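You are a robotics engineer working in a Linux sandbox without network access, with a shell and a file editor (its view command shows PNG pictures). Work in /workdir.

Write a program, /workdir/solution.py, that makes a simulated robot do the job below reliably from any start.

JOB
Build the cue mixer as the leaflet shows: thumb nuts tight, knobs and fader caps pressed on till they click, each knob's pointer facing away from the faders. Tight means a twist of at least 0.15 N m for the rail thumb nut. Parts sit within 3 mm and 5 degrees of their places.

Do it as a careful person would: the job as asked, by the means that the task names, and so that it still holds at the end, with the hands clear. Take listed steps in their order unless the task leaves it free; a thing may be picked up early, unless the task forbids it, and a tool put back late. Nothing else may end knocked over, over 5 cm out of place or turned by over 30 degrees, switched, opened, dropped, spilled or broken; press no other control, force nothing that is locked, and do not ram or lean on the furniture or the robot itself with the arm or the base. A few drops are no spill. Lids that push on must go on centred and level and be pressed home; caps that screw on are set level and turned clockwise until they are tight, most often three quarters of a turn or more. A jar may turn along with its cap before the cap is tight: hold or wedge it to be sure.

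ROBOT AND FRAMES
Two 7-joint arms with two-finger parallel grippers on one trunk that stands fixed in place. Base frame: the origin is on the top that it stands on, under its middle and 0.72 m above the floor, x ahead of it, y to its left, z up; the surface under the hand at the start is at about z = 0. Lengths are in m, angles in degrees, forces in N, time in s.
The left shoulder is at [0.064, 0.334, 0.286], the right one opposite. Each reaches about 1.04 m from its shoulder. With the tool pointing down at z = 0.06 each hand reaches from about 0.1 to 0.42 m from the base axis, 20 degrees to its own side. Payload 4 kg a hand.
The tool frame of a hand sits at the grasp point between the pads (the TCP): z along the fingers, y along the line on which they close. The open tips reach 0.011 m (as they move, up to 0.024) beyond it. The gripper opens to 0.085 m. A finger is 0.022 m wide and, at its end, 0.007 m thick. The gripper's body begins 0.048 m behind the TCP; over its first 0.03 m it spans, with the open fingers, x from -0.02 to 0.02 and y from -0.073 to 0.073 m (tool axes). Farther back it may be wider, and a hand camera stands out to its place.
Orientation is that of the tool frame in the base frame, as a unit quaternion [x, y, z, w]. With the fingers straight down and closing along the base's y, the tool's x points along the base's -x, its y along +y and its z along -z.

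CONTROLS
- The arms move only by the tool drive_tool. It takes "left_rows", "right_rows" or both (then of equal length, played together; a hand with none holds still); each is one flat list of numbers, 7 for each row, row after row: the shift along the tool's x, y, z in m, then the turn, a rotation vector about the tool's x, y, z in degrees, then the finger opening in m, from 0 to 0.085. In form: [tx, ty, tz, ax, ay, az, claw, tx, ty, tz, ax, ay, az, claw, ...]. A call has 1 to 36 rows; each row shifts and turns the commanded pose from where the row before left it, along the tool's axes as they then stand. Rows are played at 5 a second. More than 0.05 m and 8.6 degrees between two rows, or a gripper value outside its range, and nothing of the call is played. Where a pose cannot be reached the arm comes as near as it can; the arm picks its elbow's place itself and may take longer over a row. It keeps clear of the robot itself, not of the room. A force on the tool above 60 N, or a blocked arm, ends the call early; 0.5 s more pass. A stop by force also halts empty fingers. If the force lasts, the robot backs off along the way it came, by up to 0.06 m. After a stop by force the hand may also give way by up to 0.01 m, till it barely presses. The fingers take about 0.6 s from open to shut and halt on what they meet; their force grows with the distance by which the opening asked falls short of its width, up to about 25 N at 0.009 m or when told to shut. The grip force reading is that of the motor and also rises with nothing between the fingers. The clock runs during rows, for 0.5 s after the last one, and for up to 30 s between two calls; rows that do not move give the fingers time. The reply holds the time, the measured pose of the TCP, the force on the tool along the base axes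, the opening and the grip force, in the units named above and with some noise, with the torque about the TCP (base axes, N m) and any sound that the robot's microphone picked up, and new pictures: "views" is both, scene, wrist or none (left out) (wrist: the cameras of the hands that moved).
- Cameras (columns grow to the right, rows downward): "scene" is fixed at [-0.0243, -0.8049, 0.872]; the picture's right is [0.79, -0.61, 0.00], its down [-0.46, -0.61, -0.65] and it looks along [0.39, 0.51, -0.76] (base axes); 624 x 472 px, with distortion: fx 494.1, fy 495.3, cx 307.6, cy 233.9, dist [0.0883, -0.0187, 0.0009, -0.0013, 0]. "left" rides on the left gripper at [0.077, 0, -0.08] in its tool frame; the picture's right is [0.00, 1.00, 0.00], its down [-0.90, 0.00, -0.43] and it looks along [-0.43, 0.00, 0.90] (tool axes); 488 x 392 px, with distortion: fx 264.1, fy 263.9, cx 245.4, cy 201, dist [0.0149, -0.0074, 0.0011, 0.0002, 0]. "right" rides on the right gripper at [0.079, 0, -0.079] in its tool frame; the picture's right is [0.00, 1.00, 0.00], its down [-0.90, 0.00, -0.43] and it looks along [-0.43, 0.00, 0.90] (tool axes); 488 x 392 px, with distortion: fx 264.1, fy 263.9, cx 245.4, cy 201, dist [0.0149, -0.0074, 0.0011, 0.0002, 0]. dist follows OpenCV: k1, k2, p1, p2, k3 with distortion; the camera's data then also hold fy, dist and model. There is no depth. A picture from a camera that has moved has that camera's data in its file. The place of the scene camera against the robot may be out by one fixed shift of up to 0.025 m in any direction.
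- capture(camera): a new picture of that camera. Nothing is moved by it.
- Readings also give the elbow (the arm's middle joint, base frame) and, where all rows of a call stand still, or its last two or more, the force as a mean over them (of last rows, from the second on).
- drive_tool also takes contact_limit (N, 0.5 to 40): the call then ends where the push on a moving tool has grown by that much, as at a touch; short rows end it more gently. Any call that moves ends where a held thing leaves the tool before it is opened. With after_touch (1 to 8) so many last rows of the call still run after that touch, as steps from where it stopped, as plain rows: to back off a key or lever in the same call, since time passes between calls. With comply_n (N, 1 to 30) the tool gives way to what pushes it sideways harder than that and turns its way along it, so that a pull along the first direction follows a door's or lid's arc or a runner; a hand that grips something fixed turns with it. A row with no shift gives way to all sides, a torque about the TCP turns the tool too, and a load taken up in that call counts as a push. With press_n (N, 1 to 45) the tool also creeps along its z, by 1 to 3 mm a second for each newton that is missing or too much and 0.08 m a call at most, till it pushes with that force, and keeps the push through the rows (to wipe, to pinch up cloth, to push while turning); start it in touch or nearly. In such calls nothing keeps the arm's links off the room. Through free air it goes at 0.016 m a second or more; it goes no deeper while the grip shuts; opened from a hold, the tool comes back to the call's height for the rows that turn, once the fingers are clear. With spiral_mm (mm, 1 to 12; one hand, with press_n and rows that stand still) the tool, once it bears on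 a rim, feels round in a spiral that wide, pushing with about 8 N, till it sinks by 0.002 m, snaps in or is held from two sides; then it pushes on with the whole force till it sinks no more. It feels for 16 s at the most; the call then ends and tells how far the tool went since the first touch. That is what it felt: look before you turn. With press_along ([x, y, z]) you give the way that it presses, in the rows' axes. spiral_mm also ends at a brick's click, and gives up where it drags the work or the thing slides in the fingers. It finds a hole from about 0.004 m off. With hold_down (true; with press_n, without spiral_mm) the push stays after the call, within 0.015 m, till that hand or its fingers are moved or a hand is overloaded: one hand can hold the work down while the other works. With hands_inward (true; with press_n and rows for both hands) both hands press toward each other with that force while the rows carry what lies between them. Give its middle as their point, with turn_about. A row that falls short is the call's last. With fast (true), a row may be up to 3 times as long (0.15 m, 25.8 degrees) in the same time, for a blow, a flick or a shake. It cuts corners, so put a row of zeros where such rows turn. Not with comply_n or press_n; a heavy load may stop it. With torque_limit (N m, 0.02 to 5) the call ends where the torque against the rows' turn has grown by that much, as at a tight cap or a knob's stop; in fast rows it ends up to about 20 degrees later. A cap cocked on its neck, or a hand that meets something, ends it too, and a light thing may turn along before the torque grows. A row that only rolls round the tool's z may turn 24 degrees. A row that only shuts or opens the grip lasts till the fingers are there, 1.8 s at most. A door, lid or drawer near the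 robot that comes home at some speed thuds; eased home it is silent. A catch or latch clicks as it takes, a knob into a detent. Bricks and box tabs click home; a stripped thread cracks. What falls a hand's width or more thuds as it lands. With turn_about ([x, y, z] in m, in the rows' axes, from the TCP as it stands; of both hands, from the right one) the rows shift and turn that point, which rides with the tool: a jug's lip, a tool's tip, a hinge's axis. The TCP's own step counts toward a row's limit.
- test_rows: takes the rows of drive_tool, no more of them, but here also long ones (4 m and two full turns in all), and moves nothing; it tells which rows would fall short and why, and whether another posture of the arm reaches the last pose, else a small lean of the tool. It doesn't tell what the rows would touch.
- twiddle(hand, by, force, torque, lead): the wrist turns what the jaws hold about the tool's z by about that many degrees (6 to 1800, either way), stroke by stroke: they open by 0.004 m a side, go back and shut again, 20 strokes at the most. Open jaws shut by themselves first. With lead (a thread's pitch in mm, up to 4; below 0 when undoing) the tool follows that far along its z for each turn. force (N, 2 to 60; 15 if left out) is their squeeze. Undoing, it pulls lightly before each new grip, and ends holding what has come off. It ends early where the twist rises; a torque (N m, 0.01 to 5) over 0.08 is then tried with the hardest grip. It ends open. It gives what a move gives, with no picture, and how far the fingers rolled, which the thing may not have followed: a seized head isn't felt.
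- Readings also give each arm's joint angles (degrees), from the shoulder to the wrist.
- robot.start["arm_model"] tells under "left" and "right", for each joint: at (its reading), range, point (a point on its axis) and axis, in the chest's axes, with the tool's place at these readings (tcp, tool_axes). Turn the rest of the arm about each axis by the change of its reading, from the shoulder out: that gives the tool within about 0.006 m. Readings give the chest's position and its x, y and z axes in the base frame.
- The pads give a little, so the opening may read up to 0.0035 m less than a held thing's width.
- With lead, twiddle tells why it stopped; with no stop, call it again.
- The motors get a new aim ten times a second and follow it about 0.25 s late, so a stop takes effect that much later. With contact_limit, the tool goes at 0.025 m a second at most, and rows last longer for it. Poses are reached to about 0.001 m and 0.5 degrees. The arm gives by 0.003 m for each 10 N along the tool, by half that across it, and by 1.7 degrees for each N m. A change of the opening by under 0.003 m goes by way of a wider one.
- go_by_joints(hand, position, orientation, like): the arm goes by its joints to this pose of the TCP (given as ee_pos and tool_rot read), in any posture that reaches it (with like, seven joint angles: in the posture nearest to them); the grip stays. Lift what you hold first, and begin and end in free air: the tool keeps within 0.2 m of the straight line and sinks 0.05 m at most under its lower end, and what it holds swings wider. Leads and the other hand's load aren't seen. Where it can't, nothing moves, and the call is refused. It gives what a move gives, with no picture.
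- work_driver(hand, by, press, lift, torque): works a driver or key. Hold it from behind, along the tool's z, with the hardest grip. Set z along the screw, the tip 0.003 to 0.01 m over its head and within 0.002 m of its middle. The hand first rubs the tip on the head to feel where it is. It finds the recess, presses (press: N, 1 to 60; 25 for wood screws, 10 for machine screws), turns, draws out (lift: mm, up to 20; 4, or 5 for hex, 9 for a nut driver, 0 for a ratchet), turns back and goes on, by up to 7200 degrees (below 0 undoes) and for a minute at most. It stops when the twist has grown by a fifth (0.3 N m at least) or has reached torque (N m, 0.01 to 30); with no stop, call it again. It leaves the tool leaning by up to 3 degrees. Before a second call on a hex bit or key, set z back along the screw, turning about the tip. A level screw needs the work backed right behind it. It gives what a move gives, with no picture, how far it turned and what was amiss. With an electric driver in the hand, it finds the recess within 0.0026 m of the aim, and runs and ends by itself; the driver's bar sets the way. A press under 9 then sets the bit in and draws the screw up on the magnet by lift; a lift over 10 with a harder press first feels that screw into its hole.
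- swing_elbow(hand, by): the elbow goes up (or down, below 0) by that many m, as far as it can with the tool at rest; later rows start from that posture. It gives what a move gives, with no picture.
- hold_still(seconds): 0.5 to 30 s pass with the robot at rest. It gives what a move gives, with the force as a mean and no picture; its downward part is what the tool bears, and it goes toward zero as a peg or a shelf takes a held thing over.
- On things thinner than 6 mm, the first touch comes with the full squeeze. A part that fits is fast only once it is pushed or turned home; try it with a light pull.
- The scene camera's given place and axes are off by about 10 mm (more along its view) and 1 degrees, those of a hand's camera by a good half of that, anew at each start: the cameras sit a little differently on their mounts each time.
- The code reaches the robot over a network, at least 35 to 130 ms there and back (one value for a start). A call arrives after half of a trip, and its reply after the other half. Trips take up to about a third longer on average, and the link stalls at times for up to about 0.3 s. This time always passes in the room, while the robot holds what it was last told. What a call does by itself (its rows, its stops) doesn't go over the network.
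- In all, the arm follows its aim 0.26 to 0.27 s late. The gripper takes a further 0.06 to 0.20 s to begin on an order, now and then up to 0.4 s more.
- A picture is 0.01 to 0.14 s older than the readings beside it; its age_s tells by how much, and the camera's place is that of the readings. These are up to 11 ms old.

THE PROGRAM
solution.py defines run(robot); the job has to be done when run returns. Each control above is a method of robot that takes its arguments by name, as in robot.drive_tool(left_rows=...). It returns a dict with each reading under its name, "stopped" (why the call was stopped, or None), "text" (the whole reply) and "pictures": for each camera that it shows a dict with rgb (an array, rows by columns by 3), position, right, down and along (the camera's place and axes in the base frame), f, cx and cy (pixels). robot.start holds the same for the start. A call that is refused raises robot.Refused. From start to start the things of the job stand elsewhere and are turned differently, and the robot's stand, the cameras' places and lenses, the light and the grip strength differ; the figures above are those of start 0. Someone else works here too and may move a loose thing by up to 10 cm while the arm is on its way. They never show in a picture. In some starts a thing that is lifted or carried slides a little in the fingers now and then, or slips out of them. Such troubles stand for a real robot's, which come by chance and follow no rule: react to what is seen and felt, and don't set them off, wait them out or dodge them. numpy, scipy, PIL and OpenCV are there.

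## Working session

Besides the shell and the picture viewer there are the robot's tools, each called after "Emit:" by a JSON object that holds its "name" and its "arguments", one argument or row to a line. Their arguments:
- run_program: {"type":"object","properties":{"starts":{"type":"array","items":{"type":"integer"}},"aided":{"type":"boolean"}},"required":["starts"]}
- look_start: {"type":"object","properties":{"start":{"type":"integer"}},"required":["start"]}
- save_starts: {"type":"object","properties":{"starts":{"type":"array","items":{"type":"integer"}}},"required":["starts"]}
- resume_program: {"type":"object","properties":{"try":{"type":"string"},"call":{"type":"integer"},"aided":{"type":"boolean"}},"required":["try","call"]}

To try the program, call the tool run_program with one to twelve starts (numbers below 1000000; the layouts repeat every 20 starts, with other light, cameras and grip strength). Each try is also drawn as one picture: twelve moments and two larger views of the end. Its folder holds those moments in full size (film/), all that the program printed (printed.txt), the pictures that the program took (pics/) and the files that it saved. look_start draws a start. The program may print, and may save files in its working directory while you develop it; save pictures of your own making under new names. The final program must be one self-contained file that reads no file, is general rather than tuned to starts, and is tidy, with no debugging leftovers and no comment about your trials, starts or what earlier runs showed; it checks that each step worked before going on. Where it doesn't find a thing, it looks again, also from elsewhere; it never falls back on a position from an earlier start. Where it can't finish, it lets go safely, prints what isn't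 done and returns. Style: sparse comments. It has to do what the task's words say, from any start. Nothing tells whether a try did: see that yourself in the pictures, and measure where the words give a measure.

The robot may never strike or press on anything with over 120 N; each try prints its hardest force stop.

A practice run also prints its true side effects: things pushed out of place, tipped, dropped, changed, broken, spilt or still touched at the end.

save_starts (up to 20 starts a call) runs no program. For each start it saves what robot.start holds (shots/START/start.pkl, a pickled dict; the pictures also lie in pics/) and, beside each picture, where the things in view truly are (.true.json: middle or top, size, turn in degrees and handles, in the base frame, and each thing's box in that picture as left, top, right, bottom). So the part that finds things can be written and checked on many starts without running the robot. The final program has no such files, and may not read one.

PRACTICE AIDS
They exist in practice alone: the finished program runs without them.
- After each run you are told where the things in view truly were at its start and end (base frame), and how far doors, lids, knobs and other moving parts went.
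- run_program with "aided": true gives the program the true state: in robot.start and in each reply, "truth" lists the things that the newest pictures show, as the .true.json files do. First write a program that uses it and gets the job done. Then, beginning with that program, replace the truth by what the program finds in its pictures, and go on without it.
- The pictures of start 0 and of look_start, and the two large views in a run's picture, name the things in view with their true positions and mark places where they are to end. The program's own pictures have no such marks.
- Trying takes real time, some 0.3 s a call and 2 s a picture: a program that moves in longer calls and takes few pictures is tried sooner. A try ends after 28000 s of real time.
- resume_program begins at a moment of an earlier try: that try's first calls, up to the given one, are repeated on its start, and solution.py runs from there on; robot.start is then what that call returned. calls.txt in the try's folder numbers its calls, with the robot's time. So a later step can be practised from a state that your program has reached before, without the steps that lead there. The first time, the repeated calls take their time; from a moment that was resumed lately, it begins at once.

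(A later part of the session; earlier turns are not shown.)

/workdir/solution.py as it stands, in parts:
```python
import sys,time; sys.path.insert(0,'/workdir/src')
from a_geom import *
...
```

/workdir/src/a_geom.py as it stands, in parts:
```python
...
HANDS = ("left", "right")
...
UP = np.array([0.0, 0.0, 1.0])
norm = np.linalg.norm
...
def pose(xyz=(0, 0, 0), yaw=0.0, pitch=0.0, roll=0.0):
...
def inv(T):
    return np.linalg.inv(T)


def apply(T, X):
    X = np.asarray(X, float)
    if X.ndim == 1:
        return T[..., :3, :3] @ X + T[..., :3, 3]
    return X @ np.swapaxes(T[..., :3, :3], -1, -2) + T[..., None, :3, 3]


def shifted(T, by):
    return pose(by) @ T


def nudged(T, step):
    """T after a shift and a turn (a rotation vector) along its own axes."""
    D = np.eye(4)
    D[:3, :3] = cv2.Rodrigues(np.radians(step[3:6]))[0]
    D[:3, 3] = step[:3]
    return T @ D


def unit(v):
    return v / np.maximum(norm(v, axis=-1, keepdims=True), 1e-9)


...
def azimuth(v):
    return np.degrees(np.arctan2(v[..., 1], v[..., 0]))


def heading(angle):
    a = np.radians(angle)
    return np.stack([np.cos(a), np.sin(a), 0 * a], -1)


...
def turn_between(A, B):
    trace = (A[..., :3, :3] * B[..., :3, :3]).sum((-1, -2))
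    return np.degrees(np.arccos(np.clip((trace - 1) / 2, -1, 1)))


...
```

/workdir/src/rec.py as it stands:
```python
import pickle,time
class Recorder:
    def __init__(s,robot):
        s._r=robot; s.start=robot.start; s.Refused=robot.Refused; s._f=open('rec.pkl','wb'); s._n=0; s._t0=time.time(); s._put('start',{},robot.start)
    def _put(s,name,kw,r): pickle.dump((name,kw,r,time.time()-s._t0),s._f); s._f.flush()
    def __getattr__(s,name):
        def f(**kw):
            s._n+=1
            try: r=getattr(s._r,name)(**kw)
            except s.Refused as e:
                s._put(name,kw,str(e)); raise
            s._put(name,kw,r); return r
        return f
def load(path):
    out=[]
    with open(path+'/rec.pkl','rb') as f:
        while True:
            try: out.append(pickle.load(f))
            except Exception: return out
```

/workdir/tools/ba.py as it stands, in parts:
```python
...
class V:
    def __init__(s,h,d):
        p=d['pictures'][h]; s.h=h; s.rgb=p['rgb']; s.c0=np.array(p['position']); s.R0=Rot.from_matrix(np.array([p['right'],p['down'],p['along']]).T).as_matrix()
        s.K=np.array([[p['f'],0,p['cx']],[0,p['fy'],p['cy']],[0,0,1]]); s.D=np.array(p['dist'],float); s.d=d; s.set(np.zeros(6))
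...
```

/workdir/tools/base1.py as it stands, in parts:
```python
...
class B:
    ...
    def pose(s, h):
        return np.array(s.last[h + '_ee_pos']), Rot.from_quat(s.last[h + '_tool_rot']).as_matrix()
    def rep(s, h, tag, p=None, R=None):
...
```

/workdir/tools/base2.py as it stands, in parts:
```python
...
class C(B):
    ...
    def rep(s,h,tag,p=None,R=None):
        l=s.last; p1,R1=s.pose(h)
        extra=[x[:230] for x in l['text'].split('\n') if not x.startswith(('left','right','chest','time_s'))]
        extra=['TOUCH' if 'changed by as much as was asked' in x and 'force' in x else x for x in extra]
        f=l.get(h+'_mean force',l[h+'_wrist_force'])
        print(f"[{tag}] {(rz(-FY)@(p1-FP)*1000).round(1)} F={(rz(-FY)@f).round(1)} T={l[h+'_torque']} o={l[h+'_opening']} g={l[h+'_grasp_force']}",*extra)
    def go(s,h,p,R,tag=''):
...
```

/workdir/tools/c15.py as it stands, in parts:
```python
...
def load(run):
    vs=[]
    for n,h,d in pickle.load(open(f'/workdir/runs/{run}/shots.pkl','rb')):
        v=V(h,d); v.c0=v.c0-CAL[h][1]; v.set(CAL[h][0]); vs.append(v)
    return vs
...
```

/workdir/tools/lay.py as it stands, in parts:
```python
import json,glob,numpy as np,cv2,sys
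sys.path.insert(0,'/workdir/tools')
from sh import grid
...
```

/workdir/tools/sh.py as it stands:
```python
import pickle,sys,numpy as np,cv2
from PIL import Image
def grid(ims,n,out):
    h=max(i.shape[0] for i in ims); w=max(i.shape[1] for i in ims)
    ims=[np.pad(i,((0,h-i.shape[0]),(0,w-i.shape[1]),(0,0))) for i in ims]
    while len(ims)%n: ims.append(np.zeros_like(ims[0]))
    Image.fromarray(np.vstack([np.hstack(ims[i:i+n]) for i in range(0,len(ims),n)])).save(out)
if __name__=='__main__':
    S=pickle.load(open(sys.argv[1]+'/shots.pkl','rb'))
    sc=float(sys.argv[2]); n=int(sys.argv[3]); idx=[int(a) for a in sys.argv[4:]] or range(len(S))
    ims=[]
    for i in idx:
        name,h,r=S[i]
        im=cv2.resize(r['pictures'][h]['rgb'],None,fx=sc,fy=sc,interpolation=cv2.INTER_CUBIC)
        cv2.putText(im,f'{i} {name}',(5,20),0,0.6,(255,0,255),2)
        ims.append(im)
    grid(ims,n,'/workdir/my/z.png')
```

Emit:
{"name": "run_program", "arguments": {
  "starts": [21,22,25,36],
  "aided": true
}}

```text
start 21: the program ran to its end; ended at 57 s after 31 calls; force stops 0; side effects: none; picture: runs/015_start21/film.png
truly, at the start (base frame, m): mixer frame middle [0.352, -0.207, 0.03], turned -42.0 degrees; vocal strip middle [0.208, 0.032, 0.031], turned -45.0 degrees; guitar strip middle [0.04, 0.176, 0.027], turned -114.0 degrees; drum strip middle [0.256, -0.016, 0.031], turned -45.0 degrees; master strip middle [0.16, 0.081, 0.031], turned -45.0 degrees; clamp rail middle [0.664, -0.333, 0.021], turned -45.0 degrees; clamp rail middle [0.692, -0.305, 0.021], turned -45.0 degrees; rail thumb nut middle [0.497, -0.547, 0.008], turned 19.0 degrees; rail thumb nut middle [0.527, -0.468, 0.011], turned 128.0 degrees; rail thumb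 nut middle [0.454, -0.477, 0.008], turned 5.0 degrees; rail thumb nut middle [0.565, -0.411, 0.017], turned -77.0 degrees; vocal knob middle [0.565, -0.204, 0.009], turned -111.0 degrees; guitar knob middle [0.521, -0.397, 0.018], turned -133.0 degrees; drum knob middle [0.515, -0.282, 0.009], turned -144.0 degrees; vocal knob middle [0.539, -0.118, 0.009], turned 37.0 degrees; guitar knob middle [0.562, -0.566, 0.009], turned 81.0 degrees
truly, at the end (base frame, m): mixer frame middle [0.352, -0.207, 0.03], turned -42.0 degrees; vocal strip middle [0.208, 0.032, 0.031], turned -45.0 degrees; guitar strip middle [0.04, 0.176, 0.027], turned -114.0 degrees; drum strip middle [0.256, -0.016, 0.031], turned -45.0 degrees; master strip middle [0.16, 0.081, 0.031], turned -45.0 degrees; clamp rail middle [0.664, -0.333, 0.021], turned -45.0 degrees; clamp rail middle [0.692, -0.305, 0.021], turned -45.0 degrees; rail thumb nut middle [0.497, -0.547, 0.008], turned 19.0 degrees; rail thumb nut middle [0.527, -0.468, 0.011], turned 128.0 degrees; rail thumb nut middle [0.454, -0.477, 0.008], turned 5.0 degrees; rail thumb nut middle [0.565, -0.411, 0.017], turned -77.0 degrees; vocal knob middle [0.565, -0.204, 0.009], turned -111.0 degrees; guitar knob middle [0.521, -0.397, 0.018], turned -133.0 degrees; drum knob middle [0.515, -0.282, 0.009], turned -144.0 degrees; vocal knob middle [0.539, -0.118, 0.009], turned 37.0 degrees; guitar knob middle [0.562, -0.566, 0.009], turned 81.0 degrees
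real 9749 63

start 22: the program ran to its end; ended at 56 s after 31 calls; force stops 0; side effects: none; picture: runs/015_start22/film.png
truly, at the start (base frame, m): mixer frame middle [0.31, -0.336, 0.03], turned 0.0 degrees; vocal strip middle [0.37, -0.024, 0.031], turned -90.0 degrees; guitar strip middle [0.282, 0.218, 0.022], turned 141.0 degrees; drum strip middle [0.589, -0.284, 0.022], turned 114.0 degrees; master strip middle [0.294, -0.119, 0.031], turned -76.0 degrees; clamp rail middle [0.434, -0.605, 0.021], turned -90.0 degrees; clamp rail middle [0.474, -0.605, 0.021], turned -90.0 degrees; rail thumb nut middle [0.242, -0.467, 0.008], turned 80.0 degrees; rail thumb nut middle [0.335, -0.834, 0.008], turned -89.0 degrees; rail thumb nut middle [0.141, -0.749, 0.008], turned -54.0 degrees; rail thumb nut middle [0.323, -0.746, 0.008], turned -92.0 degrees; vocal knob middle [0.286, -0.641, 0.018], turned 100.0 degrees; guitar knob middle [0.179, -0.588, 0.009], turned -40.0 degrees; drum knob middle [0.327, -0.454, 0.009], turned 16.0 degrees; vocal knob middle [0.287, -0.496, 0.018], turned -146.0 degrees; guitar knob middle [0.515, -0.381, 0.009], turned -77.0 degrees
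truly, at the end (base frame, m): mixer frame middle [0.31, -0.336, 0.03], turned 0.0 degrees; vocal strip middle [0.37, -0.024, 0.031], turned -90.0 degrees; guitar strip middle [0.282, 0.218, 0.022], turned 141.0 degrees; drum strip middle [0.589, -0.284, 0.022], turned 114.0 degrees; master strip middle [0.294, -0.119, 0.031], turned -76.0 degrees; clamp rail middle [0.434, -0.605, 0.021], turned -90.0 degrees; clamp rail middle [0.474, -0.605, 0.021], turned -90.0 degrees; rail thumb nut middle [0.242, -0.467, 0.008], turned 80.0 degrees; rail thumb nut middle [0.335, -0.834, 0.008], turned -89.0 degrees; rail thumb nut middle [0.141, -0.749, 0.008], turned -54.0 degrees; rail thumb nut middle [0.323, -0.746, 0.008], turned -92.0 degrees; vocal knob middle [0.286, -0.641, 0.018], turned 100.0 degrees; guitar knob middle [0.179, -0.588, 0.009], turned -40.0 degrees; drum knob middle [0.327, -0.454, 0.009], turned 16.0 degrees; vocal knob middle [0.287, -0.496, 0.018], turned -146.0 degrees; guitar knob middle [0.515, -0.381, 0.009], turned -77.0 degrees
real 9748 61

start 25: the program ran to its end; ended at 56 s after 31 calls; force stops 0; side effects: none; picture: runs/015_start25/film.png
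truly, at the start (base frame, m): mixer frame middle [0.243, 0.317, 0.03], turned 79.0 degrees; vocal strip middle [0.252, 0.633, 0.029], turned -73.0 degrees; guitar strip middle [0.371, 0.794, 0.027], turned 7.0 degrees; drum strip middle [0.37, 0.508, 0.031], turned -90.0 degrees; master strip middle [0.469, 0.65, 0.031], turned -80.0 degrees; clamp rail middle [0.434, -0.005, 0.021], turned -90.0 degrees; clamp rail middle [0.474, -0.005, 0.021], turned -90.0 degrees; rail thumb nut middle [0.427, 0.183, 0.008], turned 95.0 degrees; rail thumb nut middle [0.289, -0.091, 0.017], turned -175.0 degrees; rail thumb nut middle [0.313, -0.222, 0.008], turned 60.0 degrees; rail thumb nut middle [0.21, 0.126, 0.008], turned -113.0 degrees; vocal knob middle [0.541, 0.183, 0.009], turned -126.0 degrees; guitar knob middle [0.527, 0.287, 0.009], turned -142.0 degrees; drum knob middle [0.45, 0.432, 0.009], turned -74.0 degrees; vocal knob middle [0.499, 0.19, 0.009], turned 111.0 degrees; guitar knob middle [0.196, -0.028, 0.009], turned 81.0 degrees
truly, at the end (base frame, m): mixer frame middle [0.243, 0.317, 0.03], turned 79.0 degrees; vocal strip middle [0.252, 0.633, 0.029], turned -73.0 degrees; guitar strip middle [0.371, 0.794, 0.027], turned 7.0 degrees; drum strip middle [0.37, 0.508, 0.031], turned -90.0 degrees; master strip middle [0.469, 0.65, 0.031], turned -80.0 degrees; clamp rail middle [0.434, -0.005, 0.021], turned -90.0 degrees; clamp rail middle [0.474, -0.005, 0.021], turned -90.0 degrees; rail thumb nut middle [0.427, 0.183, 0.008], turned 95.0 degrees; rail thumb nut middle [0.289, -0.091, 0.017], turned -175.0 degrees; rail thumb nut middle [0.313, -0.222, 0.008], turned 60.0 degrees; rail thumb nut middle [0.21, 0.126, 0.008], turned -113.0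 degrees; vocal knob middle [0.541, 0.183, 0.009], turned -126.0 degrees; guitar knob middle [0.527, 0.287, 0.009], turned -142.0 degrees; drum knob middle [0.45, 0.432, 0.009], turned -74.0 degrees; vocal knob middle [0.499, 0.19, 0.009], turned 111.0 degrees; guitar knob middle [0.196, -0.028, 0.009], turned 81.0 degrees
real 9746 61

start 36: the program ran to its end; ended at 55 s after 31 calls; force stops 0; side effects: none; picture: runs/015_start36/film.png
truly, at the start (base frame, m): mixer frame middle [0.268, -0.239, 0.03], turned -86.0 degrees; vocal strip middle [0.508, -0.236, 0.022], turned -45.0 degrees; guitar strip middle [0.327, 0.231, 0.028], turned -46.0 degrees; drum strip middle [0.382, -0.049, 0.031], turned 88.0 degrees; master strip middle [0.182, 0.025, 0.021], turned 177.0 degrees; clamp rail middle [0.384, -0.555, 0.021], turned -90.0 degrees; clamp rail middle [0.424, -0.555, 0.021], turned -90.0 degrees; rail thumb nut middle [0.315, -0.58, 0.017], turned -142.0 degrees; rail thumb nut middle [0.391, -0.725, 0.008], turned -82.0 degrees; rail thumb nut middle [0.116, -0.481, 0.008], turned -147.0 degrees; rail thumb nut middle [0.139, -0.424, 0.008], turned -49.0 degrees; vocal knob middle [0.261, -0.805, 0.009], turned -165.0 degrees; guitar knob middle [0.459, -0.398, 0.009], turned 172.0 degrees; drum knob middle [0.218, -0.517, 0.018], turned 144.0 degrees; vocal knob middle [0.263, -0.538, 0.018], turned -20.0 degrees; guitar knob middle [0.28, -0.643, 0.018], turned -15.0 degrees
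truly, at the end (base frame, m): mixer frame middle [0.268, -0.239, 0.03], turned -86.0 degrees; vocal strip middle [0.508, -0.236, 0.022], turned -45.0 degrees; guitar strip middle [0.327, 0.231, 0.028], turned -46.0 degrees; drum strip middle [0.382, -0.049, 0.031], turned 88.0 degrees; master strip middle [0.182, 0.025, 0.021], turned 177.0 degrees; clamp rail middle [0.384, -0.555, 0.021], turned -90.0 degrees; clamp rail middle [0.424, -0.555, 0.021], turned -90.0 degrees; rail thumb nut middle [0.315, -0.58, 0.017], turned -142.0 degrees; rail thumb nut middle [0.391, -0.725, 0.008], turned -82.0 degrees; rail thumb nut middle [0.116, -0.481, 0.008], turned -147.0 degrees; rail thumb nut middle [0.139, -0.424, 0.008], turned -49.0 degrees; vocal knob middle [0.261, -0.805, 0.009], turned -165.0 degrees; guitar knob middle [0.459, -0.398, 0.009], turned 172.0 degrees; drum knob middle [0.218, -0.517, 0.018], turned 144.0 degrees; vocal knob middle [0.263, -0.538, 0.018], turned -20.0 degrees; guitar knob middle [0.28, -0.643, 0.018], turned -15.0 degrees
right dq 16.4 None
real 9748 64
```

```bash
cd /workdir; cat > tools/pics.py <<'E'
import sys; sys.path.insert(0,'/workdir/src'); sys.path.insert(0,'/workdir/tools')
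import rec,cv2
from sh import grid
# usage: pics.py scale ncols run:idx,idx ... (idx = call numbers, a-b ranges; none = all)
sc=float(sys.argv[1]); n=int(sys.argv[2]); ims=[]
for a in sys.argv[3:]:
    run,_,idx=a.partition(':'); R=rec.load('/workdir/runs/'+run)
    I=[j for x in idx.split(',') for j in (range(int(x.split('-')[0]),int(x.split('-')[-1])+1))] if idx else range(1,len(R))
    for i in I:
        if i>=len(R) or isinstance(R[i][2],str): continue
        for h,p in R[i][2]['pictures'].items():
            im=cv2.resize(p['rgb'],None,fx=sc,fy=sc,interpolation=cv2.INTER_AREA if sc<1 else cv2.INTER_CUBIC); cv2.putText(im,f'{run[4:]} {i} {h[0]}',(5,15),0,0.45,(255,0,255),1); ims.append(im)
grid(ims,n,'/workdir/my/z.png')
E
python3 tools/pics.py 0.75 5 015_start36 015_start21:7,9 015_start22:9,21 015_start25:21,23
```

```text
(no output)
```

View /workdir/my/z.png

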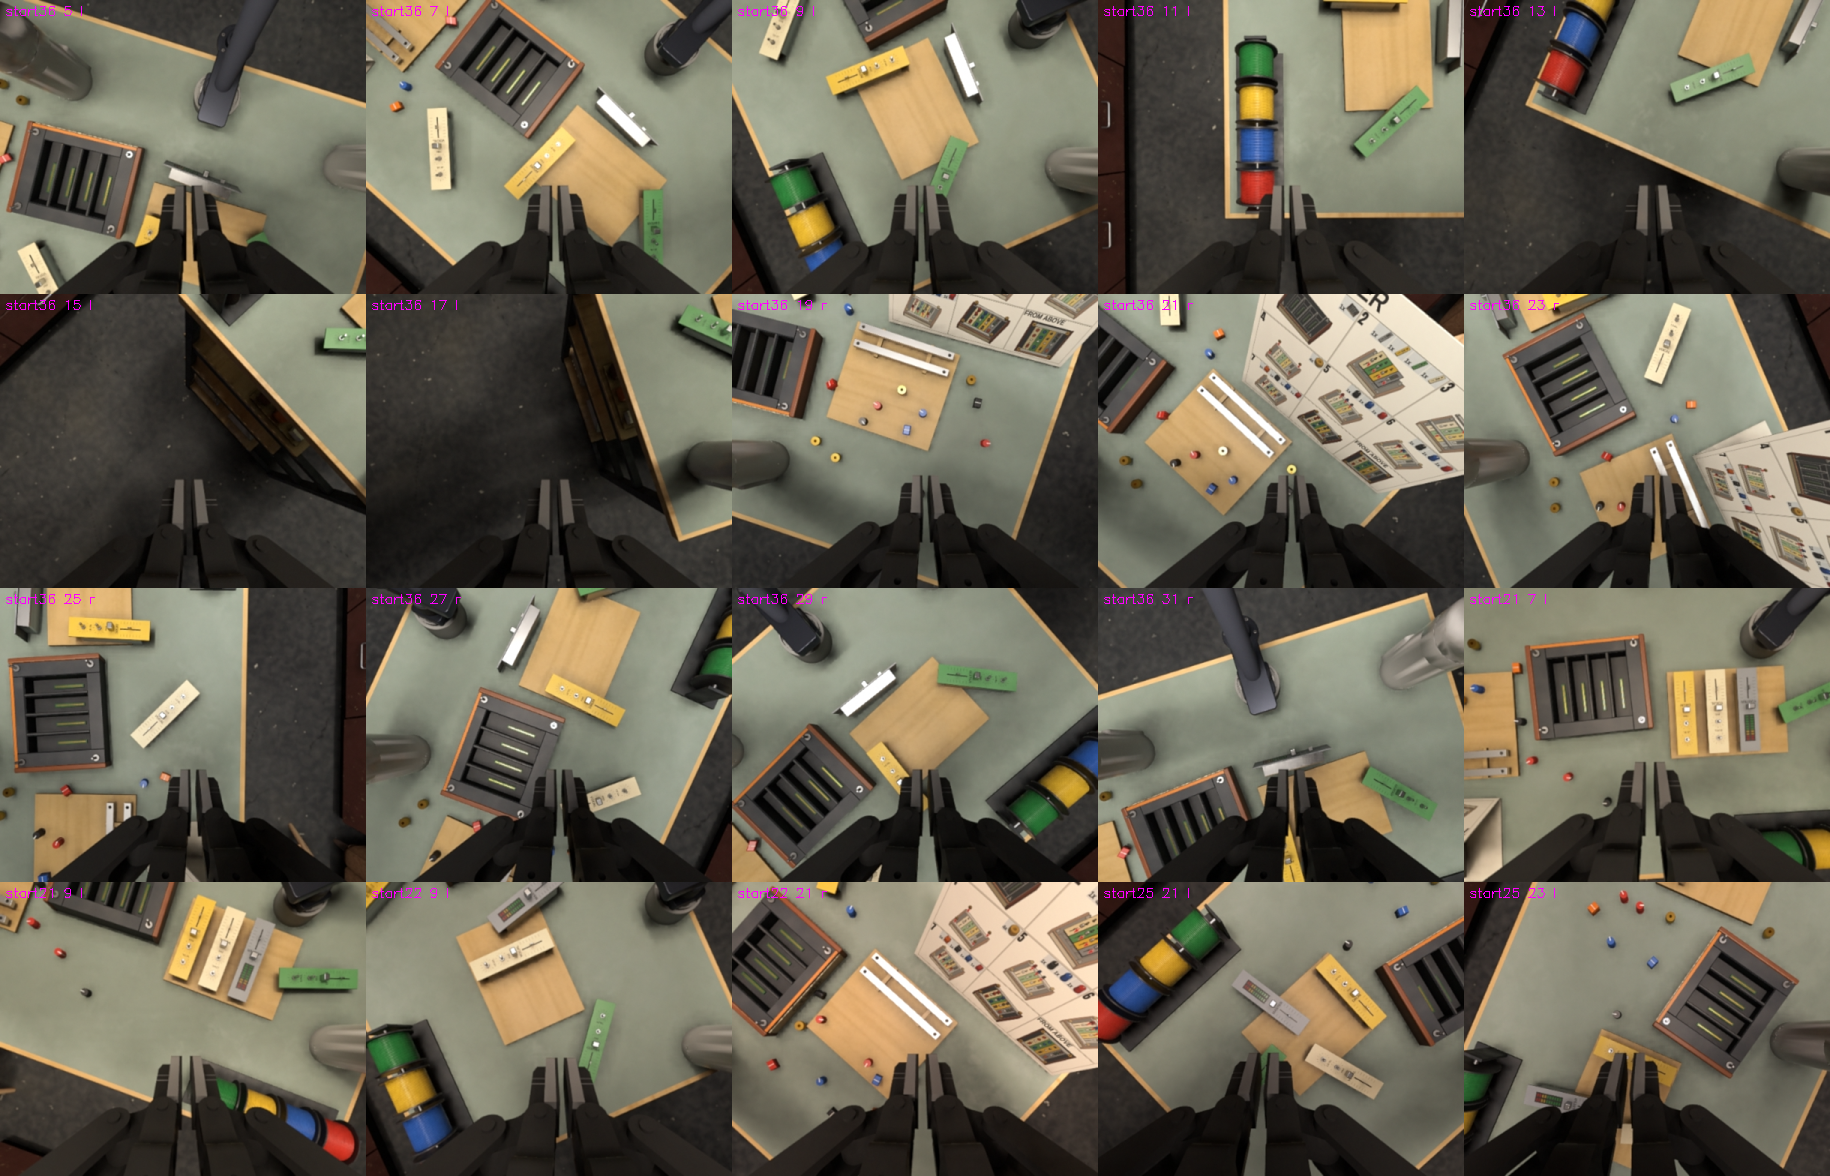

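```bash
cd /workdir; cat >> src/a_geom.py <<'E'


def fingertip(opening):
    return float(np.interp(opening, [0, 18, 30, 50, 85], [24.0, 24.3, 23.6, 20.9, 11.0]))


def gripper_boxes(opening, shut=None):
    """Low and high corners, in the tool frame, of the fingers as they go from opening to shut, and of the hand."""
    y, inner, tip = opening / 2, (opening if shut is None else shut) / 2, fingertip(opening)
    half = np.array([[(-11, inner, tip - 38), (11, y + 7.5, tip)],
                     [(-14, inner, tip - 52), (14, y + 16, tip - 36)],
                     [(-19.5, 0, -48), (19.5, min(y + 34, 73), tip - 50)],
                     [(-20, 0, -78), (20, 60 + 0.3 * y, -48)]])
    rest = [[(-40, -62, -110), (40, 62, -78)], [(40, -28, -115), (105, 28, -66)], [(-46, -46, -350), (46, 46, -110)]]
    return np.concatenate([half, np.sort(half * [1, -1, 1], axis=1), rest])


def corners(low, high):
    return grid(*zip(low, high))
E
cat > src/b_vision.py <<'E'


# ---------------------------------------------------------------- pictures

class Mount:
    """Correction of a hand camera's reported pose."""

    def __init__(self):
        self.shift = np.zeros(3)
        self.offset = np.zeros(6)


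class View:
    def __init__(self, hand, reply, mount):
        pic = reply["pictures"][hand]
        self.hand, self.mount, self.rgb = hand, mount, np.ascontiguousarray(pic["rgb"], np.uint8)
        self.focal, self.middle = np.array([pic["f"], pic.get("fy", pic["f"])]), np.array([pic["cx"], pic["cy"]])
        self.dist = np.array(pic.get("dist", np.zeros(5)), float)
        self.size = np.array(self.rgb.shape[1::-1])
        self.reported = pose(1000 * np.array(pic["position"]))
        self.reported[:3, :3] = Rotation.from_matrix(np.transpose([pic["right"], pic["down"], pic["along"]])).as_matrix()
        self.tool, self.opening = tool_reading(reply, hand), 1000 * reply[hand + "_opening"]
        self.update()

    def place(self):
        self.T = nudged(shifted(self.reported, -self.mount.shift), self.mount.offset)
        self.eye = self.T[:3, 3]

    def update(self):
        """Applies the mount's correction and masks the gripper."""
        self.place()
        clear = np.zeros(self.rgb.shape[:2], np.uint8)
        clear[3:-3, 3:-3] = 1
        for box in gripper_boxes(self.opening)[:8]:
            self.blank(clear, apply(self.tool, corners(*box)), 2 if self.mount.offset.any() else 24)
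        self.clear = clear

    def blank(self, mask, X, border):
        if ((X - self.eye) @ self.T[:3, 2]).min() > 5:
            hull = cv2.convexHull(np.clip(self.project(X), -5000, 5000).round().astype(np.int32))
            cv2.fillConvexPoly(mask, hull, 0)
            cv2.polylines(mask, [hull], True, 0, 2 * border + 1)

    def project(self, X):
        Y = (X - self.eye) @ self.T[:3, :3]
        depth = np.maximum(Y[..., 2], 1e-3)
        x, y = Y[..., 0] / depth, Y[..., 1] / depth
        a, b = np.clip(x, -1.1, 1.1), np.clip(y, -1.1, 1.1)
        r = a * a + b * b
        k1, k2, p1, p2, k3 = self.dist
        gain = 1 + r * (k1 + r * (k2 + r * k3))
        bent = [x * gain + 2 * p1 * a * b + p2 * (r + 2 * a * a), y * gain + p1 * (r + 2 * b * b) + 2 * p2 * a * b]
        return np.stack(bent, -1) * self.focal + self.middle

    def lookup(self, image, uv):
        at = np.clip(uv, 0, self.size - 1).round().astype(int)
        return image[at[..., 1], at[..., 0]]

    def shows(self, X):
        return self.lookup(self.clear, self.project(X)) > 0

    def sample(self, uv):
        """Colours at a 2-D array of pixel positions."""
        return cv2.remap(self.rgb.astype(np.float32), np.clip(uv, -9, 999).astype(np.float32), None, cv2.INTER_CUBIC,
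                         borderMode=cv2.BORDER_REPLICATE).clip(0)

    def scale(self, X):
        """Pixels for each mm at a point."""
        return self.focal[0] / max((X - self.eye) @ self.T[:3, 2], 30.0)


def tool_reading(reply, hand):
    T = pose(1000 * np.array(reply[hand + "_ee_pos"]))
    T[:3, :3] = Rotation.from_quat(reply[hand + "_tool_rot"]).as_matrix()
    return T


def log_colour(rgb):
    return np.log(rgb.astype(np.float32) + 10)


# ---------------------------------------------------------------- shapes of the things

RIM, EDGE, LIGHT_LINE, DARK_LINE = range(4)
TINTS = {"red": (1, -0.8, -0.2), "orange": (1, -0.6, -0.4), "blue": (-0.8, -0.2, 1), "black": (-0.5, -0.4, 0.3),
         "brass": (0.6, 0.5, -1.2), "cream": (1.0, -0.6, 0.5), "green": (-1.6, 1.9, -0.3), "yellow": (0.3, 1, -1.2),
         "grey": (-0.2, -1.6, 2.1), "steel": (-0.5, -0.8, 1.7), "wood": (1.2, -0.6, -0.6)}


def line(a, b, kind=EDGE, count=8, facing=UP):
    """Rows of point, direction, facing and kind. A RIM runs anticlockwise round its tinted side."""
    a, b = np.array(a, float), np.array(b, float)
    points = a + (np.arange(count)[:, None] + 0.5) / count * (b - a)
    return np.c_[points, np.tile(np.r_[unit(b - a), facing, kind], (count, 1))]


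def ring(centre, radius, count=32):
    return centre + radius * heading(np.arange(count) * 360 / count)


def circle(centre, radius, count=10, facing=UP):
    along = heading(np.arange(count) * 360 / count + 90)
    return np.c_[ring(centre, radius, count), along, np.tile(np.r_[facing, EDGE], (count, 1))]


def block(low, high, step=6.0):
    """Points on the faces of a box."""
    X = grid(*[np.linspace(a, b, int(np.ceil((b - a) / step)) + 1) for a, b in zip(low, high)])
    return X[((X == low) | (X == high)).any(1)]


def lathe(profile, count=32):
    return np.concatenate([ring((0, 0, z), r, count) for r, z in profile])


class Shape:
    """hull: corners of the tinted convex body; marks: lines on it; solid: points on its whole surface."""

    def __init__(self, hull, marks, solid, samples=32):
        self.hull, self.solid, self.samples = hull, np.concatenate(solid), samples
        self.marks = np.concatenate(marks) if marks else np.zeros((0, 10))
        self.radius = norm(self.solid, axis=1).max()

    def edges(self, view, T):
        """Model points that should lie on edges in the view, their pixels, image normals and kinds."""
        m = self.marks
        m = m[(unit(apply(inv(T), view.eye) - m[:, :3]) * m[:, 6:9]).sum(1) > 0.35]
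        X, ahead, kind = m[:, :3], m[:, :3] + 0.2 * m[:, 3:6], m[:, 9]
        if self.hull is not None:
            uv = view.project(apply(T, self.hull))
            loop = cv2.convexHull(uv.astype(np.float32), clockwise=True, returnPoints=False)[:, 0]
            loop = np.r_[loop, loop[0]]
            run = np.r_[0, np.cumsum(norm(np.diff(uv[loop], axis=0), axis=1))]
            at = np.interp((np.arange(self.samples) + 0.5) / self.samples * run[-1], run, np.arange(len(run)))
            i = np.minimum(at.astype(int), len(loop) - 2)
            side = self.hull[loop[i + 1]] - self.hull[loop[i]]
            rim = self.hull[loop[i]] + (at - i)[:, None] * side
            X, ahead, kind = np.r_[X, rim], np.r_[ahead, rim + 0.2 * unit(side)], np.r_[kind, np.full(len(rim), RIM)]
        uv = view.project(apply(T, X))
        along = unit(view.project(apply(T, ahead)) - uv)
        return X, uv, along[:, ::-1] * [-1, 1], kind


STUDS = grid([-104, 104], [82, -82])
BAYS = (-66, -22, 22, 66)


def frame_shape():
    marks = [line((100, -92.7, 39.4), (-100, -92.7, 39.4), RIM, 16), line((-100, -99.1, 39.4), (100, -99.1, 39.4), RIM, 16),
             line((-100, 100.2, 38.2), (100, 100.2, 38.2), EDGE, 16)]
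    bare = [circle((x, y, 41.6), 7.2) for x, y in STUDS] + [line((x, -12, 12), (x, 43, 12), LIGHT_LINE) for x in BAYS]
    for s in (-1, 1):
        marks += [line((s * 116.5, s * 66, 38.8), (s * 116.5, -s * 66, 38.8), RIM, 14),
                  line((s * 127.5, -s * 90, 39.5), (s * 127.5, s * 90, 39.5), RIM, 14)]
        bare += [line((s * 86.4, -65, 38.8), (s * 86.4, 65, 38.8), count=14),
                 line((-80, s * 71.4, 38.8), (80, s * 71.4, 38.8), count=14)]
    solid = [block((-128, -101, 0), (128, 101, 39), 7)] + [lathe([(3, 50), (3, 59)], 6) + (x, y, 0) for x, y in STUDS]
    solid[0] = solid[0][solid[0][:, 2] > 0]
    return Shape(None, marks, solid), Shape(None, marks + bare, solid)


FRAME, BARE_FRAME = frame_shape()
STRIP = Shape(corners((-21.5, -90, 26.2), (21.5, 90, 28.7)) - 22 * UP,
              [line((0, -69, 6.7), (0, -56, 6.7), DARK_LINE, 4), line((0, -38, 6.7), (0, -26, 6.7), DARK_LINE, 4)],
              [block((-21.5, -90, 4.2), (21.5, 90, 6.7)), block((-18, -70, -22), (18, 70, 4), 9),
               block((-7, -12, 7), (7, 0, 21.5), 5), block((-4, -48, 7), (4, -46, 16)),
               block((-3, 19, 7), (3, 25, 20.5)), block((-3, 54, 7), (3, 60, 20.5))], 64)
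RAIL = Shape(corners((-114, -8, -4.5), (114, 8, 4.5)),
             [circle((x, 0, 4.5 * s), 3.7, 8, s * UP) for x in (-104, 104) for s in (-1, 1)],
             [block((-114, -8, -4.5), (114, 8, 4.5))], 72)
NUT = Shape(lathe([(8, -7.5), (10.85, -5), (10.85, 7.5)]), [circle((0, 0, 7.5 * s), 3.2, 8, s * UP) for s in (-1, 1)],
            [lathe([(8, -7.5), (10.85, -5), (10.85, 1), (10.85, 7.5), (4, 7.5)], 16)])
KNOB = Shape(lathe([(9.2, -9), (9.2, -6), (8, 9)]), [], [lathe([(9.2, -9), (9.2, 0), (9.2, 9), (3, 9)], 16)])
CAP = Shape(corners((-8, -11, -7), (8, 11, 7)), [line((-6, 0, 7), (6, 0, 7), LIGHT_LINE)],
            [block((-8, -11, -7), (8, 11, 7), 5)])


# ---------------------------------------------------------------- fitting shapes to pictures

def edge_maps(view, tint, low, high, spread):
    """For 16 directions, how clearly the tint falls off that way, within a window of the picture."""
    window = np.s_[low[1]:high[1], low[0]:high[0]]
    f = cv2.GaussianBlur(log_colour(view.rgb[window]) @ np.float32(tint), (0, 0), 0.9)
    gx, gy = cv2.Sobel(f, -1, 1, 0) / -8, cv2.Sobel(f, -1, 0, 1) / -8
    size = np.hypot(gx, gy) + 1e-6
    strength = size / (size + 0.05)
    kernel = cv2.getStructuringElement(cv2.MORPH_ELLIPSE, (2 * spread + 1,) * 2)
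    maps = np.array([cv2.dilate(strength * np.clip((gx * c + gy * s) / size, 0, 1) ** 6, kernel)
                     for c, s, _ in heading(np.arange(16) * 22.5).astype(np.float32)])
    maps[:, view.clear[window] == 0] = 0.25
    return maps


def search(shape, tint, views, centres, turns, step, keep=4):
    """The best distinct poses among all the centres and turns, each with the share of its outline that is seen."""
    middle = centres.mean(0)
    scores = np.zeros((len(turns), len(centres)), np.float32)
    for view in views:
        at = view.project(centres)
        reach = 1.6 * shape.radius * view.scale(middle) + 4
        low = np.clip(at.min(0) - reach, 0, view.size - 8).astype(int)
        high = np.clip(at.max(0) + reach, low + 8, view.size).astype(int)
        pad = int(min(2 * reach, 120))
        maps = edge_maps(view, tint, low, high, int(0.6 * step * view.scale(middle)))
        maps = np.pad(maps, ((0, 0), (pad, pad), (pad, pad)), constant_values=0.25)
        stride = np.array([1, maps.shape[2]])
        moves = (at - view.project(middle)).round().astype(int) @ stride
        for i, turn in enumerate(turns):
            _, uv, normal, kind = shape.edges(view, shifted(turn, middle))
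            way = (azimuth(normal) / 22.5).round().astype(int) % 16
            start = (way * maps[0].size + (uv - low + pad).round().astype(int) @ stride)[kind == RIM]
            if len(start):
                scores[i] += maps.take(start[:, None] + moves, mode="clip").mean(0)
    where, best = scores.argmax(1), scores.max(1) / len(views)
    found = []
    for i in np.argsort(-best):
        T = shifted(turns[i], centres[where[i]])
        if all(turn_between(T, U) > 25 or norm(T[:3, 3] - U[:3, 3]) > 4 * step for _, U in found):
            found.append((best[i], T))
            if len(found) == keep:
                break
    return found


def measure(shape, tint, view, T, window, fine):
    """Looks along the normals of the model's edges. Gives model points, pixels found, normals and weights."""
    X, uv, normal, kind = shape.edges(view, T)
    use = (view.lookup(view.clear, uv) > 0) & (fine | (kind == RIM))
    X, uv, normal, kind = X[use], uv[use], normal[use], kind[use, None]
    if not len(X):
        return X, uv, normal, np.zeros(0)
    steps = np.arange(-window - 3, window + 3.01, 0.25)
    colours = view.sample(uv[:, None] + steps[:, None] * normal[:, None])
    response = fall = -4 * ndimage.gaussian_filter1d(log_colour(colours) @ tint, 3.2, axis=1, order=1)
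    if fine:
        grey = colours.mean(2)
        level = grey.mean(1, keepdims=True)
        slope = 4 * norm(ndimage.gaussian_filter1d(colours, 2.4, axis=1, order=1), axis=2) / (level + 10)
        ridge = -60 * ndimage.gaussian_filter1d(grey - level, 4.5, axis=1, order=2) / (level + 10)
        response = np.select([kind == RIM, kind == EDGE, kind == LIGHT_LINE],
                             [slope * np.clip(0.4 + fall / 0.04, 0, 1), slope, ridge], -ridge)
    response, steps = response[:, 12:-12], steps[12:-12]
    inner = response[:, 1:-1]
    peaks = np.where((inner >= response[:, :-2]) & (inner > response[:, 2:]), inner, 0)
    k = (peaks / (1 + (steps[1:-1] / window) ** 2)).argmax(1)
    rows = np.arange(len(k))
    a, b, c = response[rows, k], response[rows, k + 1], response[rows, k + 2]
    offset = steps[k + 1] + np.clip(0.125 * (a - c) / np.minimum(a - 2 * b + c, -1e-9), -0.25, 0.25)
    return X, uv + offset[:, None] * normal, normal, np.clip(peaks[rows, k] / 0.05 - 0.3, 0, 1)


def refine(shape, tint, views, T, windows=(5, 3, 2, 1.5, 1.5), free=(30, 30, 30, 30, 30, 30)):
    """Fits a pose to the edges in the views. free: how far it is expected to be off, along and about its axes.

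    Gives the pose and the share of the model's edges that agree with the pictures."""
    start, moved, quality = T, np.zeros(6), 0.0
    prior = np.diag(0.25 / np.square(free))
    for window in windows:
        found = [measure(shape, tint, view, T, window, window <= 2) for view in views]
        weight = np.concatenate([f[3] for f in found])
        if weight.sum() < 5:
            return T, 0.0
        poses = np.array([nudged(start, moved + d) for d in np.r_[np.zeros((1, 6)), 0.01 * np.eye(6)]])
        errors = np.hstack([((view.project(apply(poses, X)) - uv) * normal).sum(-1)
                            for view, (X, uv, normal, _) in zip(views, found)])
        error, J, step = errors[0], (errors[1:] - errors[0]).T / 0.01, np.zeros(6)
        for softness in (window, window / 2, window / 4, window / 4):
            w = weight / (1 + ((error + J @ step) / softness) ** 2)
            step = -np.linalg.solve((J.T * w) @ J + prior, (J.T * w) @ error + prior @ moved)
        moved += step
        T = nudged(start, moved)
        quality = float(np.mean(weight * np.exp(-((error + J @ step) / 0.8) ** 2)))
    return T, quality


def find_frame(views):
    """The frame's pose from the view that shows it best, or None."""
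    best = (0.45, None)
    for view in views:
        along = view.T[:3, 2]
        below = view.eye - along * (view.eye[2] - 38) / along[2]
        centres = grid(np.arange(-330, 331, 8), np.arange(-330, 331, 8), [-38]) + below
        centres = centres[view.shows(centres + 38 * UP)]
        dark = view.lookup(cv2.blur(view.rgb[..., 1], (9, 9)), view.project(centres + 38 * UP))
        score, T = search(FRAME, TINTS["wood"], [view], centres, pose(yaw=np.arange(0, 360, 4)), 8, 1)[0]
        T, quality = refine(FRAME, TINTS["wood"], [view], T, free=(30, 30, 10, 1, 1, 10))
        seen = view.shows(apply(T, FRAME.marks[:, :3])).mean()
        if quality * seen > best[0]:
            best = (quality * seen, T)
    return best[1] if best[1] is None else level(best[1], 0)


def level(T, z):
    return pose([T[0, 3], T[1, 3], z], azimuth(T[:3, 0]))


def calibrate(views, frame):
    """Fits the hand cameras' mounts and the frame's pose to pictures of the bare frame."""
    mounts = {view.hand: view.mount for view in views}
    for hand, mount in mounts.items():
        own = [view for view in views if view.hand == hand]
        A = np.concatenate([np.c_[view.reported[:3, :3], np.eye(3)] for view in own] + [0.05 * np.eye(6)[3:]])
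        b = np.concatenate([view.reported[:3, 3] - view.tool[:3, 3] for view in own] + [np.zeros(3)])
        mount.shift = np.linalg.lstsq(A, b, rcond=None)[0][3:]
    used, found = [], []
    for view in views:
        view.place()
        if view.shows(apply(frame, FRAME.marks[:, :3])).mean() > 0.55:
            near = frame[:3, 3] + grid(np.arange(-36, 37, 3), np.arange(-36, 37, 3), [0])
            turns = pose(yaw=azimuth(frame[:3, 0]) + np.arange(-3, 4))
            T = search(FRAME, TINTS["wood"], [view], near, turns, 8, 1)[0][1]
            T, quality = refine(BARE_FRAME, TINTS["wood"], [view], T, (9, 6, 4, 3, 2, 1.5), (30, 30, 15, 1, 1, 5))
            if quality > 0.5:
                used.append(view)
                found.append(measure(BARE_FRAME, TINTS["wood"], view, T, 1.5, True))

    def errors(x):
        for i, mount in enumerate(mounts.values()):
            mount.offset = x[3 + 6 * i:9 + 6 * i]
        T, out = pose([x[0], x[1], 0], x[2]), [x[3:] * np.tile([0.03] * 3 + [0.3] * 3, len(mounts))]
        for view, (X, uv, normal, weight) in zip(used, found):
            view.place()
            out.append(weight * ((view.project(apply(T, X)) - uv) * normal).sum(1))
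        return np.concatenate(out)

    x = np.concatenate([frame[:2, 3], [azimuth(frame[:3, 0])]] + [mount.offset for mount in mounts.values()])
    for softness in (3, 0.4, 0.2):
        x = least_squares(errors, x, loss="soft_l1" if softness > 1 else "cauchy", f_scale=softness, max_nfev=25).x
        errors(x)
        frame = pose([x[0], x[1], 0], x[2])
        found = [measure(BARE_FRAME, TINTS["wood"], view, frame, 1.5, True) for view in used]
    for view in views:
        view.update()
    return frame, {hand: sum(view.hand == hand for view in used) for hand in HANDS}
E
cat > tools/dev.py <<'E'
import sys,glob,time,pickle; sys.path.insert(0,'/workdir/src'); sys.path.insert(0,'/workdir/tools')
import rec
from sh import grid as mont
for f in sorted(glob.glob('/workdir/src/[a-z]_*.py')): exec(compile(open(f).read(),f,'exec'))
np.set_printoptions(precision=2,suppress=True,linewidth=200)
def views_of(run,mounts=None):
    R=rec.load('/workdir/runs/'+run); mounts=mounts or {h:Mount() for h in HANDS}; vs=[]; truth={}
    for i,(n,kw,r,t) in enumerate(R):
        if isinstance(r,str): continue
        for x in r.get('truth',[]): truth[(x['name'],tuple(x['centre']))]=x
        for h in r['pictures']:
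            if i and h!='scene': v=View(h,r,mounts[h]); v.i=i; v.truth=r.get('truth'); vs.append(v)
    return vs,mounts,list(truth.values())
def old_views(run,mounts):
    vs=[]
    for i,(n,h,d) in enumerate(pickle.load(open(f'/workdir/runs/{run}/shots.pkl','rb'))): v=View(h,d,mounts[h]); v.i=i; v.name=n; vs.append(v)
    return vs
def crop(v,X,half,out=240,shape=None,T=None,g=.75,text=''):
    c=v.project(np.array(X,float)); s=out/(2*half*v.scale(np.array(X,float)))
    M=np.array([[s,0,out/2-s*c[0]],[0,s,out/2-s*c[1]]]); im=cv2.warpAffine((255*(v.rgb/255.)**g).astype(np.uint8),M,(out,out),flags=cv2.INTER_CUBIC)
    if shape is not None:
        for u in shape.edges(v,T)[1]: cv2.circle(im,tuple(np.clip(M@np.r_[u,1],-999,9999).round().astype(int).tolist()),1,(0,255,255),-1)
    cv2.putText(im,text,(2,12),0,.42,(255,0,255),1)
    return im
E
cat > /tmp/t1.py <<'E'
import sys; sys.path.insert(0,'/workdir/tools')
from dev import *
for s in (21,22,25,36):
    vs,m,tr=views_of(f'015_start{s}'); t=time.time(); F=find_frame(vs); t1=time.time()
    print(s,F[:3,3],azimuth(F[:3,0]),[(x['centre'],x['yaw']) for x in tr if 'frame' in x['name']])
    F,n=calibrate(vs,F); print('  ',F[:3,3],azimuth(F[:3,0]),n,t1-t,time.time()-t1)
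    for h in HANDS: print('  ',m[h].offset,m[h].shift)
    print('  ',[round(refine(BARE_FRAME,TINTS['wood'],[v],F,(1.5,),[.01]*6)[1],2) for v in vs])
    pickle.dump(({h:(m[h].offset,m[h].shift) for h in HANDS},F),open(f'/workdir/runs/015_start{s}/cal.pkl','wb'))
m={h:Mount() for h in HANDS}; vs=old_views('004_start15',m); F,n=calibrate(vs,pose([270,-80,0],-14)); print(F[:3,3],azimuth(F[:3,0]),n)
for h in HANDS: print('  ',m[h].offset,m[h].shift)
pickle.dump(({h:(m[h].offset,m[h].shift) for h in HANDS},F),open(f'/workdir/runs/004_start15/cal.pkl','wb'))
E
python3 /tmp/t1.py
```

```text
21 [ 353.52 -204.94    0.  ] -42.35012899350428 [([0.352, -0.207, 0.03], -42.0)]
   [ 352.49 -207.03    0.  ] -42.15557658325924 {'left': 2, 'right': 2} 2.882347822189331 0.6179220676422119
   [-4.51  3.53 -2.17  0.12  0.66  0.24] [ 0.58  0.16 -0.14]
   [ 1.21 -0.19 -0.12 -0.65  0.72  0.53] [-0.33 -0.27  0.22]
   [0.82, 0.8, 0.9, 0.0, 0.0, 0.0, 0.0, 0.6, 0.55, 0.88, 0.92, 0.8, 0.76, 0.68]
22 [ 320.   -335.01    0.  ] -0.3577308857560611 [([0.31, -0.336, 0.03], 0.0)]
   [ 309.71 -335.68    0.  ] -0.36315152274622203 {'left': 1, 'right': 4} 2.3567397594451904 0.49300050735473633
   [-4.29  3.82  7.41  0.23 -0.34 -0.03] [-0.42 -0.02 -0.25]
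   [-1.76  2.85 -0.4  -0.18 -0.83 -0.14] [0.2  0.46 0.64]
   [0.73, 0.88, 0.0, 0.0, 0.0, 0.0, 0.0, 0.89, 0.83, 0.82, 0.78, 0.81, 0.84, 0.78]
25 [229.88 312.3    0.  ] 79.41193054643696 [([0.243, 0.317, 0.03], 79.0)]
   [244.53 316.96   0.  ] 78.59976815186933 {'left': 2, 'right': 1} 4.22076416015625 0.717543363571167
   [10.06  2.57  2.44 -0.49  0.2   0.74] [-0.15  0.61 -0.38]
   [ 1.93  1.53 -1.25 -0.79  0.04 -0.01] [ 0.71 -0.34  0.8 ]
   [0.6, 0.84, 0.0, 0.0, 0.0, 0.0, 0.0, 0.38, 0.48, 0.82, 0.85, 0.63, 0.6, 0.5]
36 [ 277.59 -239.14    0.  ] -87.12137996335122 [([0.268, -0.239, 0.03], -86.0)]
   [ 268.25 -238.6     0.  ] -85.86444326572905 {'left': 2, 'right': 4} 4.137071847915649 0.8822329044342041
   [-5.36 -4.44 -5.55  0.37  0.15  0.2 ] [-0.2  -0.54  0.54]
   [ -4.34  -3.54 -14.68   0.16  -0.47  -0.9 ] [ 0.1   0.53 -0.56]
   [0.86, 0.83, 0.56, 0.0, 0.0, 0.0, 0.0, 0.67, 0.44, 0.84, 0.85, 0.83, 0.81, 0.8]
[263.72 -89.36   0.  ] -14.765880342977939 {'left': 6, 'right': 9}
   [ -4.21  10.21 -10.12  -0.22  -0.05  -0.17] [-0.37  0.7   0.67]
   [ 4.02 -1.91 -4.77  0.17  0.42 -0.41] [ 0.74 -0.31 -1.61]
```

```bash
cd /workdir; cat >> tools/dev.py <<'E'
def cal_mounts(run):
    c,F=pickle.load(open(f'/workdir/runs/{run}/cal.pkl','rb')); m={h:Mount() for h in HANDS}
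    for h in HANDS: m[h].offset,m[h].shift=c[h]
    return m,F
E
cat > /tmp/t2.py <<'E'
import sys; sys.path.insert(0,'/workdir/tools')
from dev import *
import warnings; warnings.simplefilter('ignore')
ims=[]
def ch(rgb):
    L=log_colour(rgb); return np.stack([L[...,0]-L[...,1],L[...,2]-L[...,1],L[...,1]],-1)
for s in (21,22,25,36):
    m,F=cal_mounts(f'015_start{s}'); vs,m,tr=views_of(f'015_start{s}',m)
    xs=np.arange(900,-100,-2.); ys=np.arange(950,-950,-2.); X=grid(xs,ys,[15]).reshape(len(xs),len(ys),3)
    S=[]; tab={}
    for h in HANDS:
        C=np.concatenate([ch(cv2.blur(v.rgb,(5,5)))[::3,::3][v.clear[::3,::3]>0] for v in vs if v.hand==h]); C=C[C[:,2]>np.log(90)]
        H,a,b=np.histogram2d(C[:,0],C[:,1],bins=100,range=[(-.5,.5),(-.7,.3)]); i,j=np.unravel_index(ndimage.gaussian_filter(H,1).argmax(),H.shape)
        k=norm(C[:,:2]-[a[i],b[j]],axis=1)<.06; tab[h]=np.median(C[k],0); print(s,h,'table',tab[h],C[k].std(0)*100,round(k.mean(),2))
    for v in vs:
        uv=v.project(X); c=v.sample(uv); c[v.lookup(v.clear,uv)==0]=np.nan; S.append(c)
    ims.append(np.nan_to_num(np.nanmedian(S,0)).clip(0,255).astype(np.uint8))
    if s in(21,25):
      D={}
      for t in tr:
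        P=np.array(t['centre'])*1000
        if 'strip' in t['name']: P=apply(pose(P,t['yaw']),[0,-80,7])
        if 'frame' in t['name']: P=apply(pose(P,t['yaw']),[100,0,8])
        if 'rail'==t['name'][-4:]: P=P+[0,0,4]
        for v in vs:
            if v.shows(P): D.setdefault(t['name'],[]).append(ch(v.sample(v.project(P)[None,None]+grid([-1,0,1],[-1,0,1])*(2.5 if t['size'][0]<.03 else 1)).mean(1)[0])-tab[v.hand])
      for k,d in D.items(): print('   ',k,len(d),np.percentile(d,15,0),np.median(d,0),np.percentile(d,85,0))
mont(ims,2,'/workdir/my/z.png')
E
python3 /tmp/t2.py
```

```text
21 left table [ 0.01 -0.17  5.03] [ 0.84  0.85 12.28] 0.63
21 right table [-0.01 -0.17  5.09] [ 0.75  0.77 11.87] 0.68
    mixer frame 5 [ 0.05  0.09 -0.54] [ 0.06  0.09 -0.5 ] [ 0.07  0.1  -0.33]
    vocal strip 6 [ 0.09 -0.08  0.38] [ 0.1  -0.07  0.4 ] [ 0.11 -0.05  0.44]
    guitar strip 3 [-0.36 -0.35 -0.11] [-0.35 -0.35 -0.08] [-0.35 -0.34 -0.01]
    drum strip 8 [ 0.18 -0.86  0.27] [ 0.2  -0.67  0.31] [ 0.22 -0.5   0.32]
    master strip 6 [0.05 0.1  0.06] [0.05 0.1  0.08] [0.05 0.1  0.1 ]
    clamp rail 4 [0.03 0.07 0.16] [0.06 0.08 0.32] [0.07 0.14 0.47]
    rail thumb nut 11 [ 0.07 -0.86 -0.75] [ 0.31 -0.71 -0.36] [ 0.36 -0.32  0.31]
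    vocal knob 9 [ 0.6  -0.07 -0.84] [ 0.85 -0.03 -0.59] [ 1.    0.02 -0.39]
    guitar knob 5 [-0.26  0.43 -0.59] [-0.21  0.47 -0.31] [-0.13  0.57 -0.11]
    drum knob 4 [ 0.06  0.05 -1.18] [ 0.07  0.06 -0.8 ] [ 0.07  0.08 -0.23]
22 left table [ 0.   -0.14  5.  ] [ 0.75  0.74 12.04] 0.73
22 right table [ 0.03 -0.15  4.93] [ 0.83  0.76 13.7 ] 0.66
25 left table [ 0.01 -0.13  4.91] [ 0.77  0.72 12.63] 0.7
25 right table [ 0.05 -0.2   4.99] [0.79 0.69 9.96] 0.62
    mixer frame 6 [ 0.05  0.1  -0.64] [ 0.06  0.1  -0.48] [ 0.06  0.11 -0.41]
    vocal strip 2 [ 0.12 -0.09  0.21] [ 0.12 -0.08  0.28] [ 0.12 -0.07  0.35]
    guitar strip 1 [-0.32 -0.31  0.07] [-0.32 -0.31  0.07] [-0.32 -0.31  0.07]
    drum strip 4 [ 0.22 -0.76  0.09] [ 0.23 -0.67  0.28] [ 0.25 -0.62  0.34]
    master strip 2 [0.05 0.1  0.13] [0.05 0.1  0.17] [0.06 0.1  0.2 ]
    clamp rail 9 [-0.04  0.08  0.27] [0.06 0.08 0.39] [0.07 0.12 0.58]
    rail thumb nut 27 [ 0.04 -0.74 -0.47] [ 0.3  -0.65 -0.14] [ 0.32 -0.21  0.42]
    vocal knob 10 [ 0.55 -0.07 -0.84] [ 0.74 -0.02 -0.58] [ 0.94  0.03 -0.22]
    guitar knob 11 [-0.3   0.44 -0.62] [-0.26  0.5  -0.31] [-0.15  0.56 -0.13]
    drum knob 11 [ 0.06  0.06 -1.  ] [ 0.07  0.06 -0.62] [ 0.08  0.07 -0.44]
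    vocal fader cap 7 [ 0.66 -0.01 -0.47] [ 0.72  0.01 -0.35] [ 0.77  0.01 -0.25]
36 left table [-0.03 -0.14  5.06] [ 0.78  0.78 12.8 ] 0.68
36 right table [-0.03 -0.12  5.02] [ 0.83  0.77 15.03] 0.58
```

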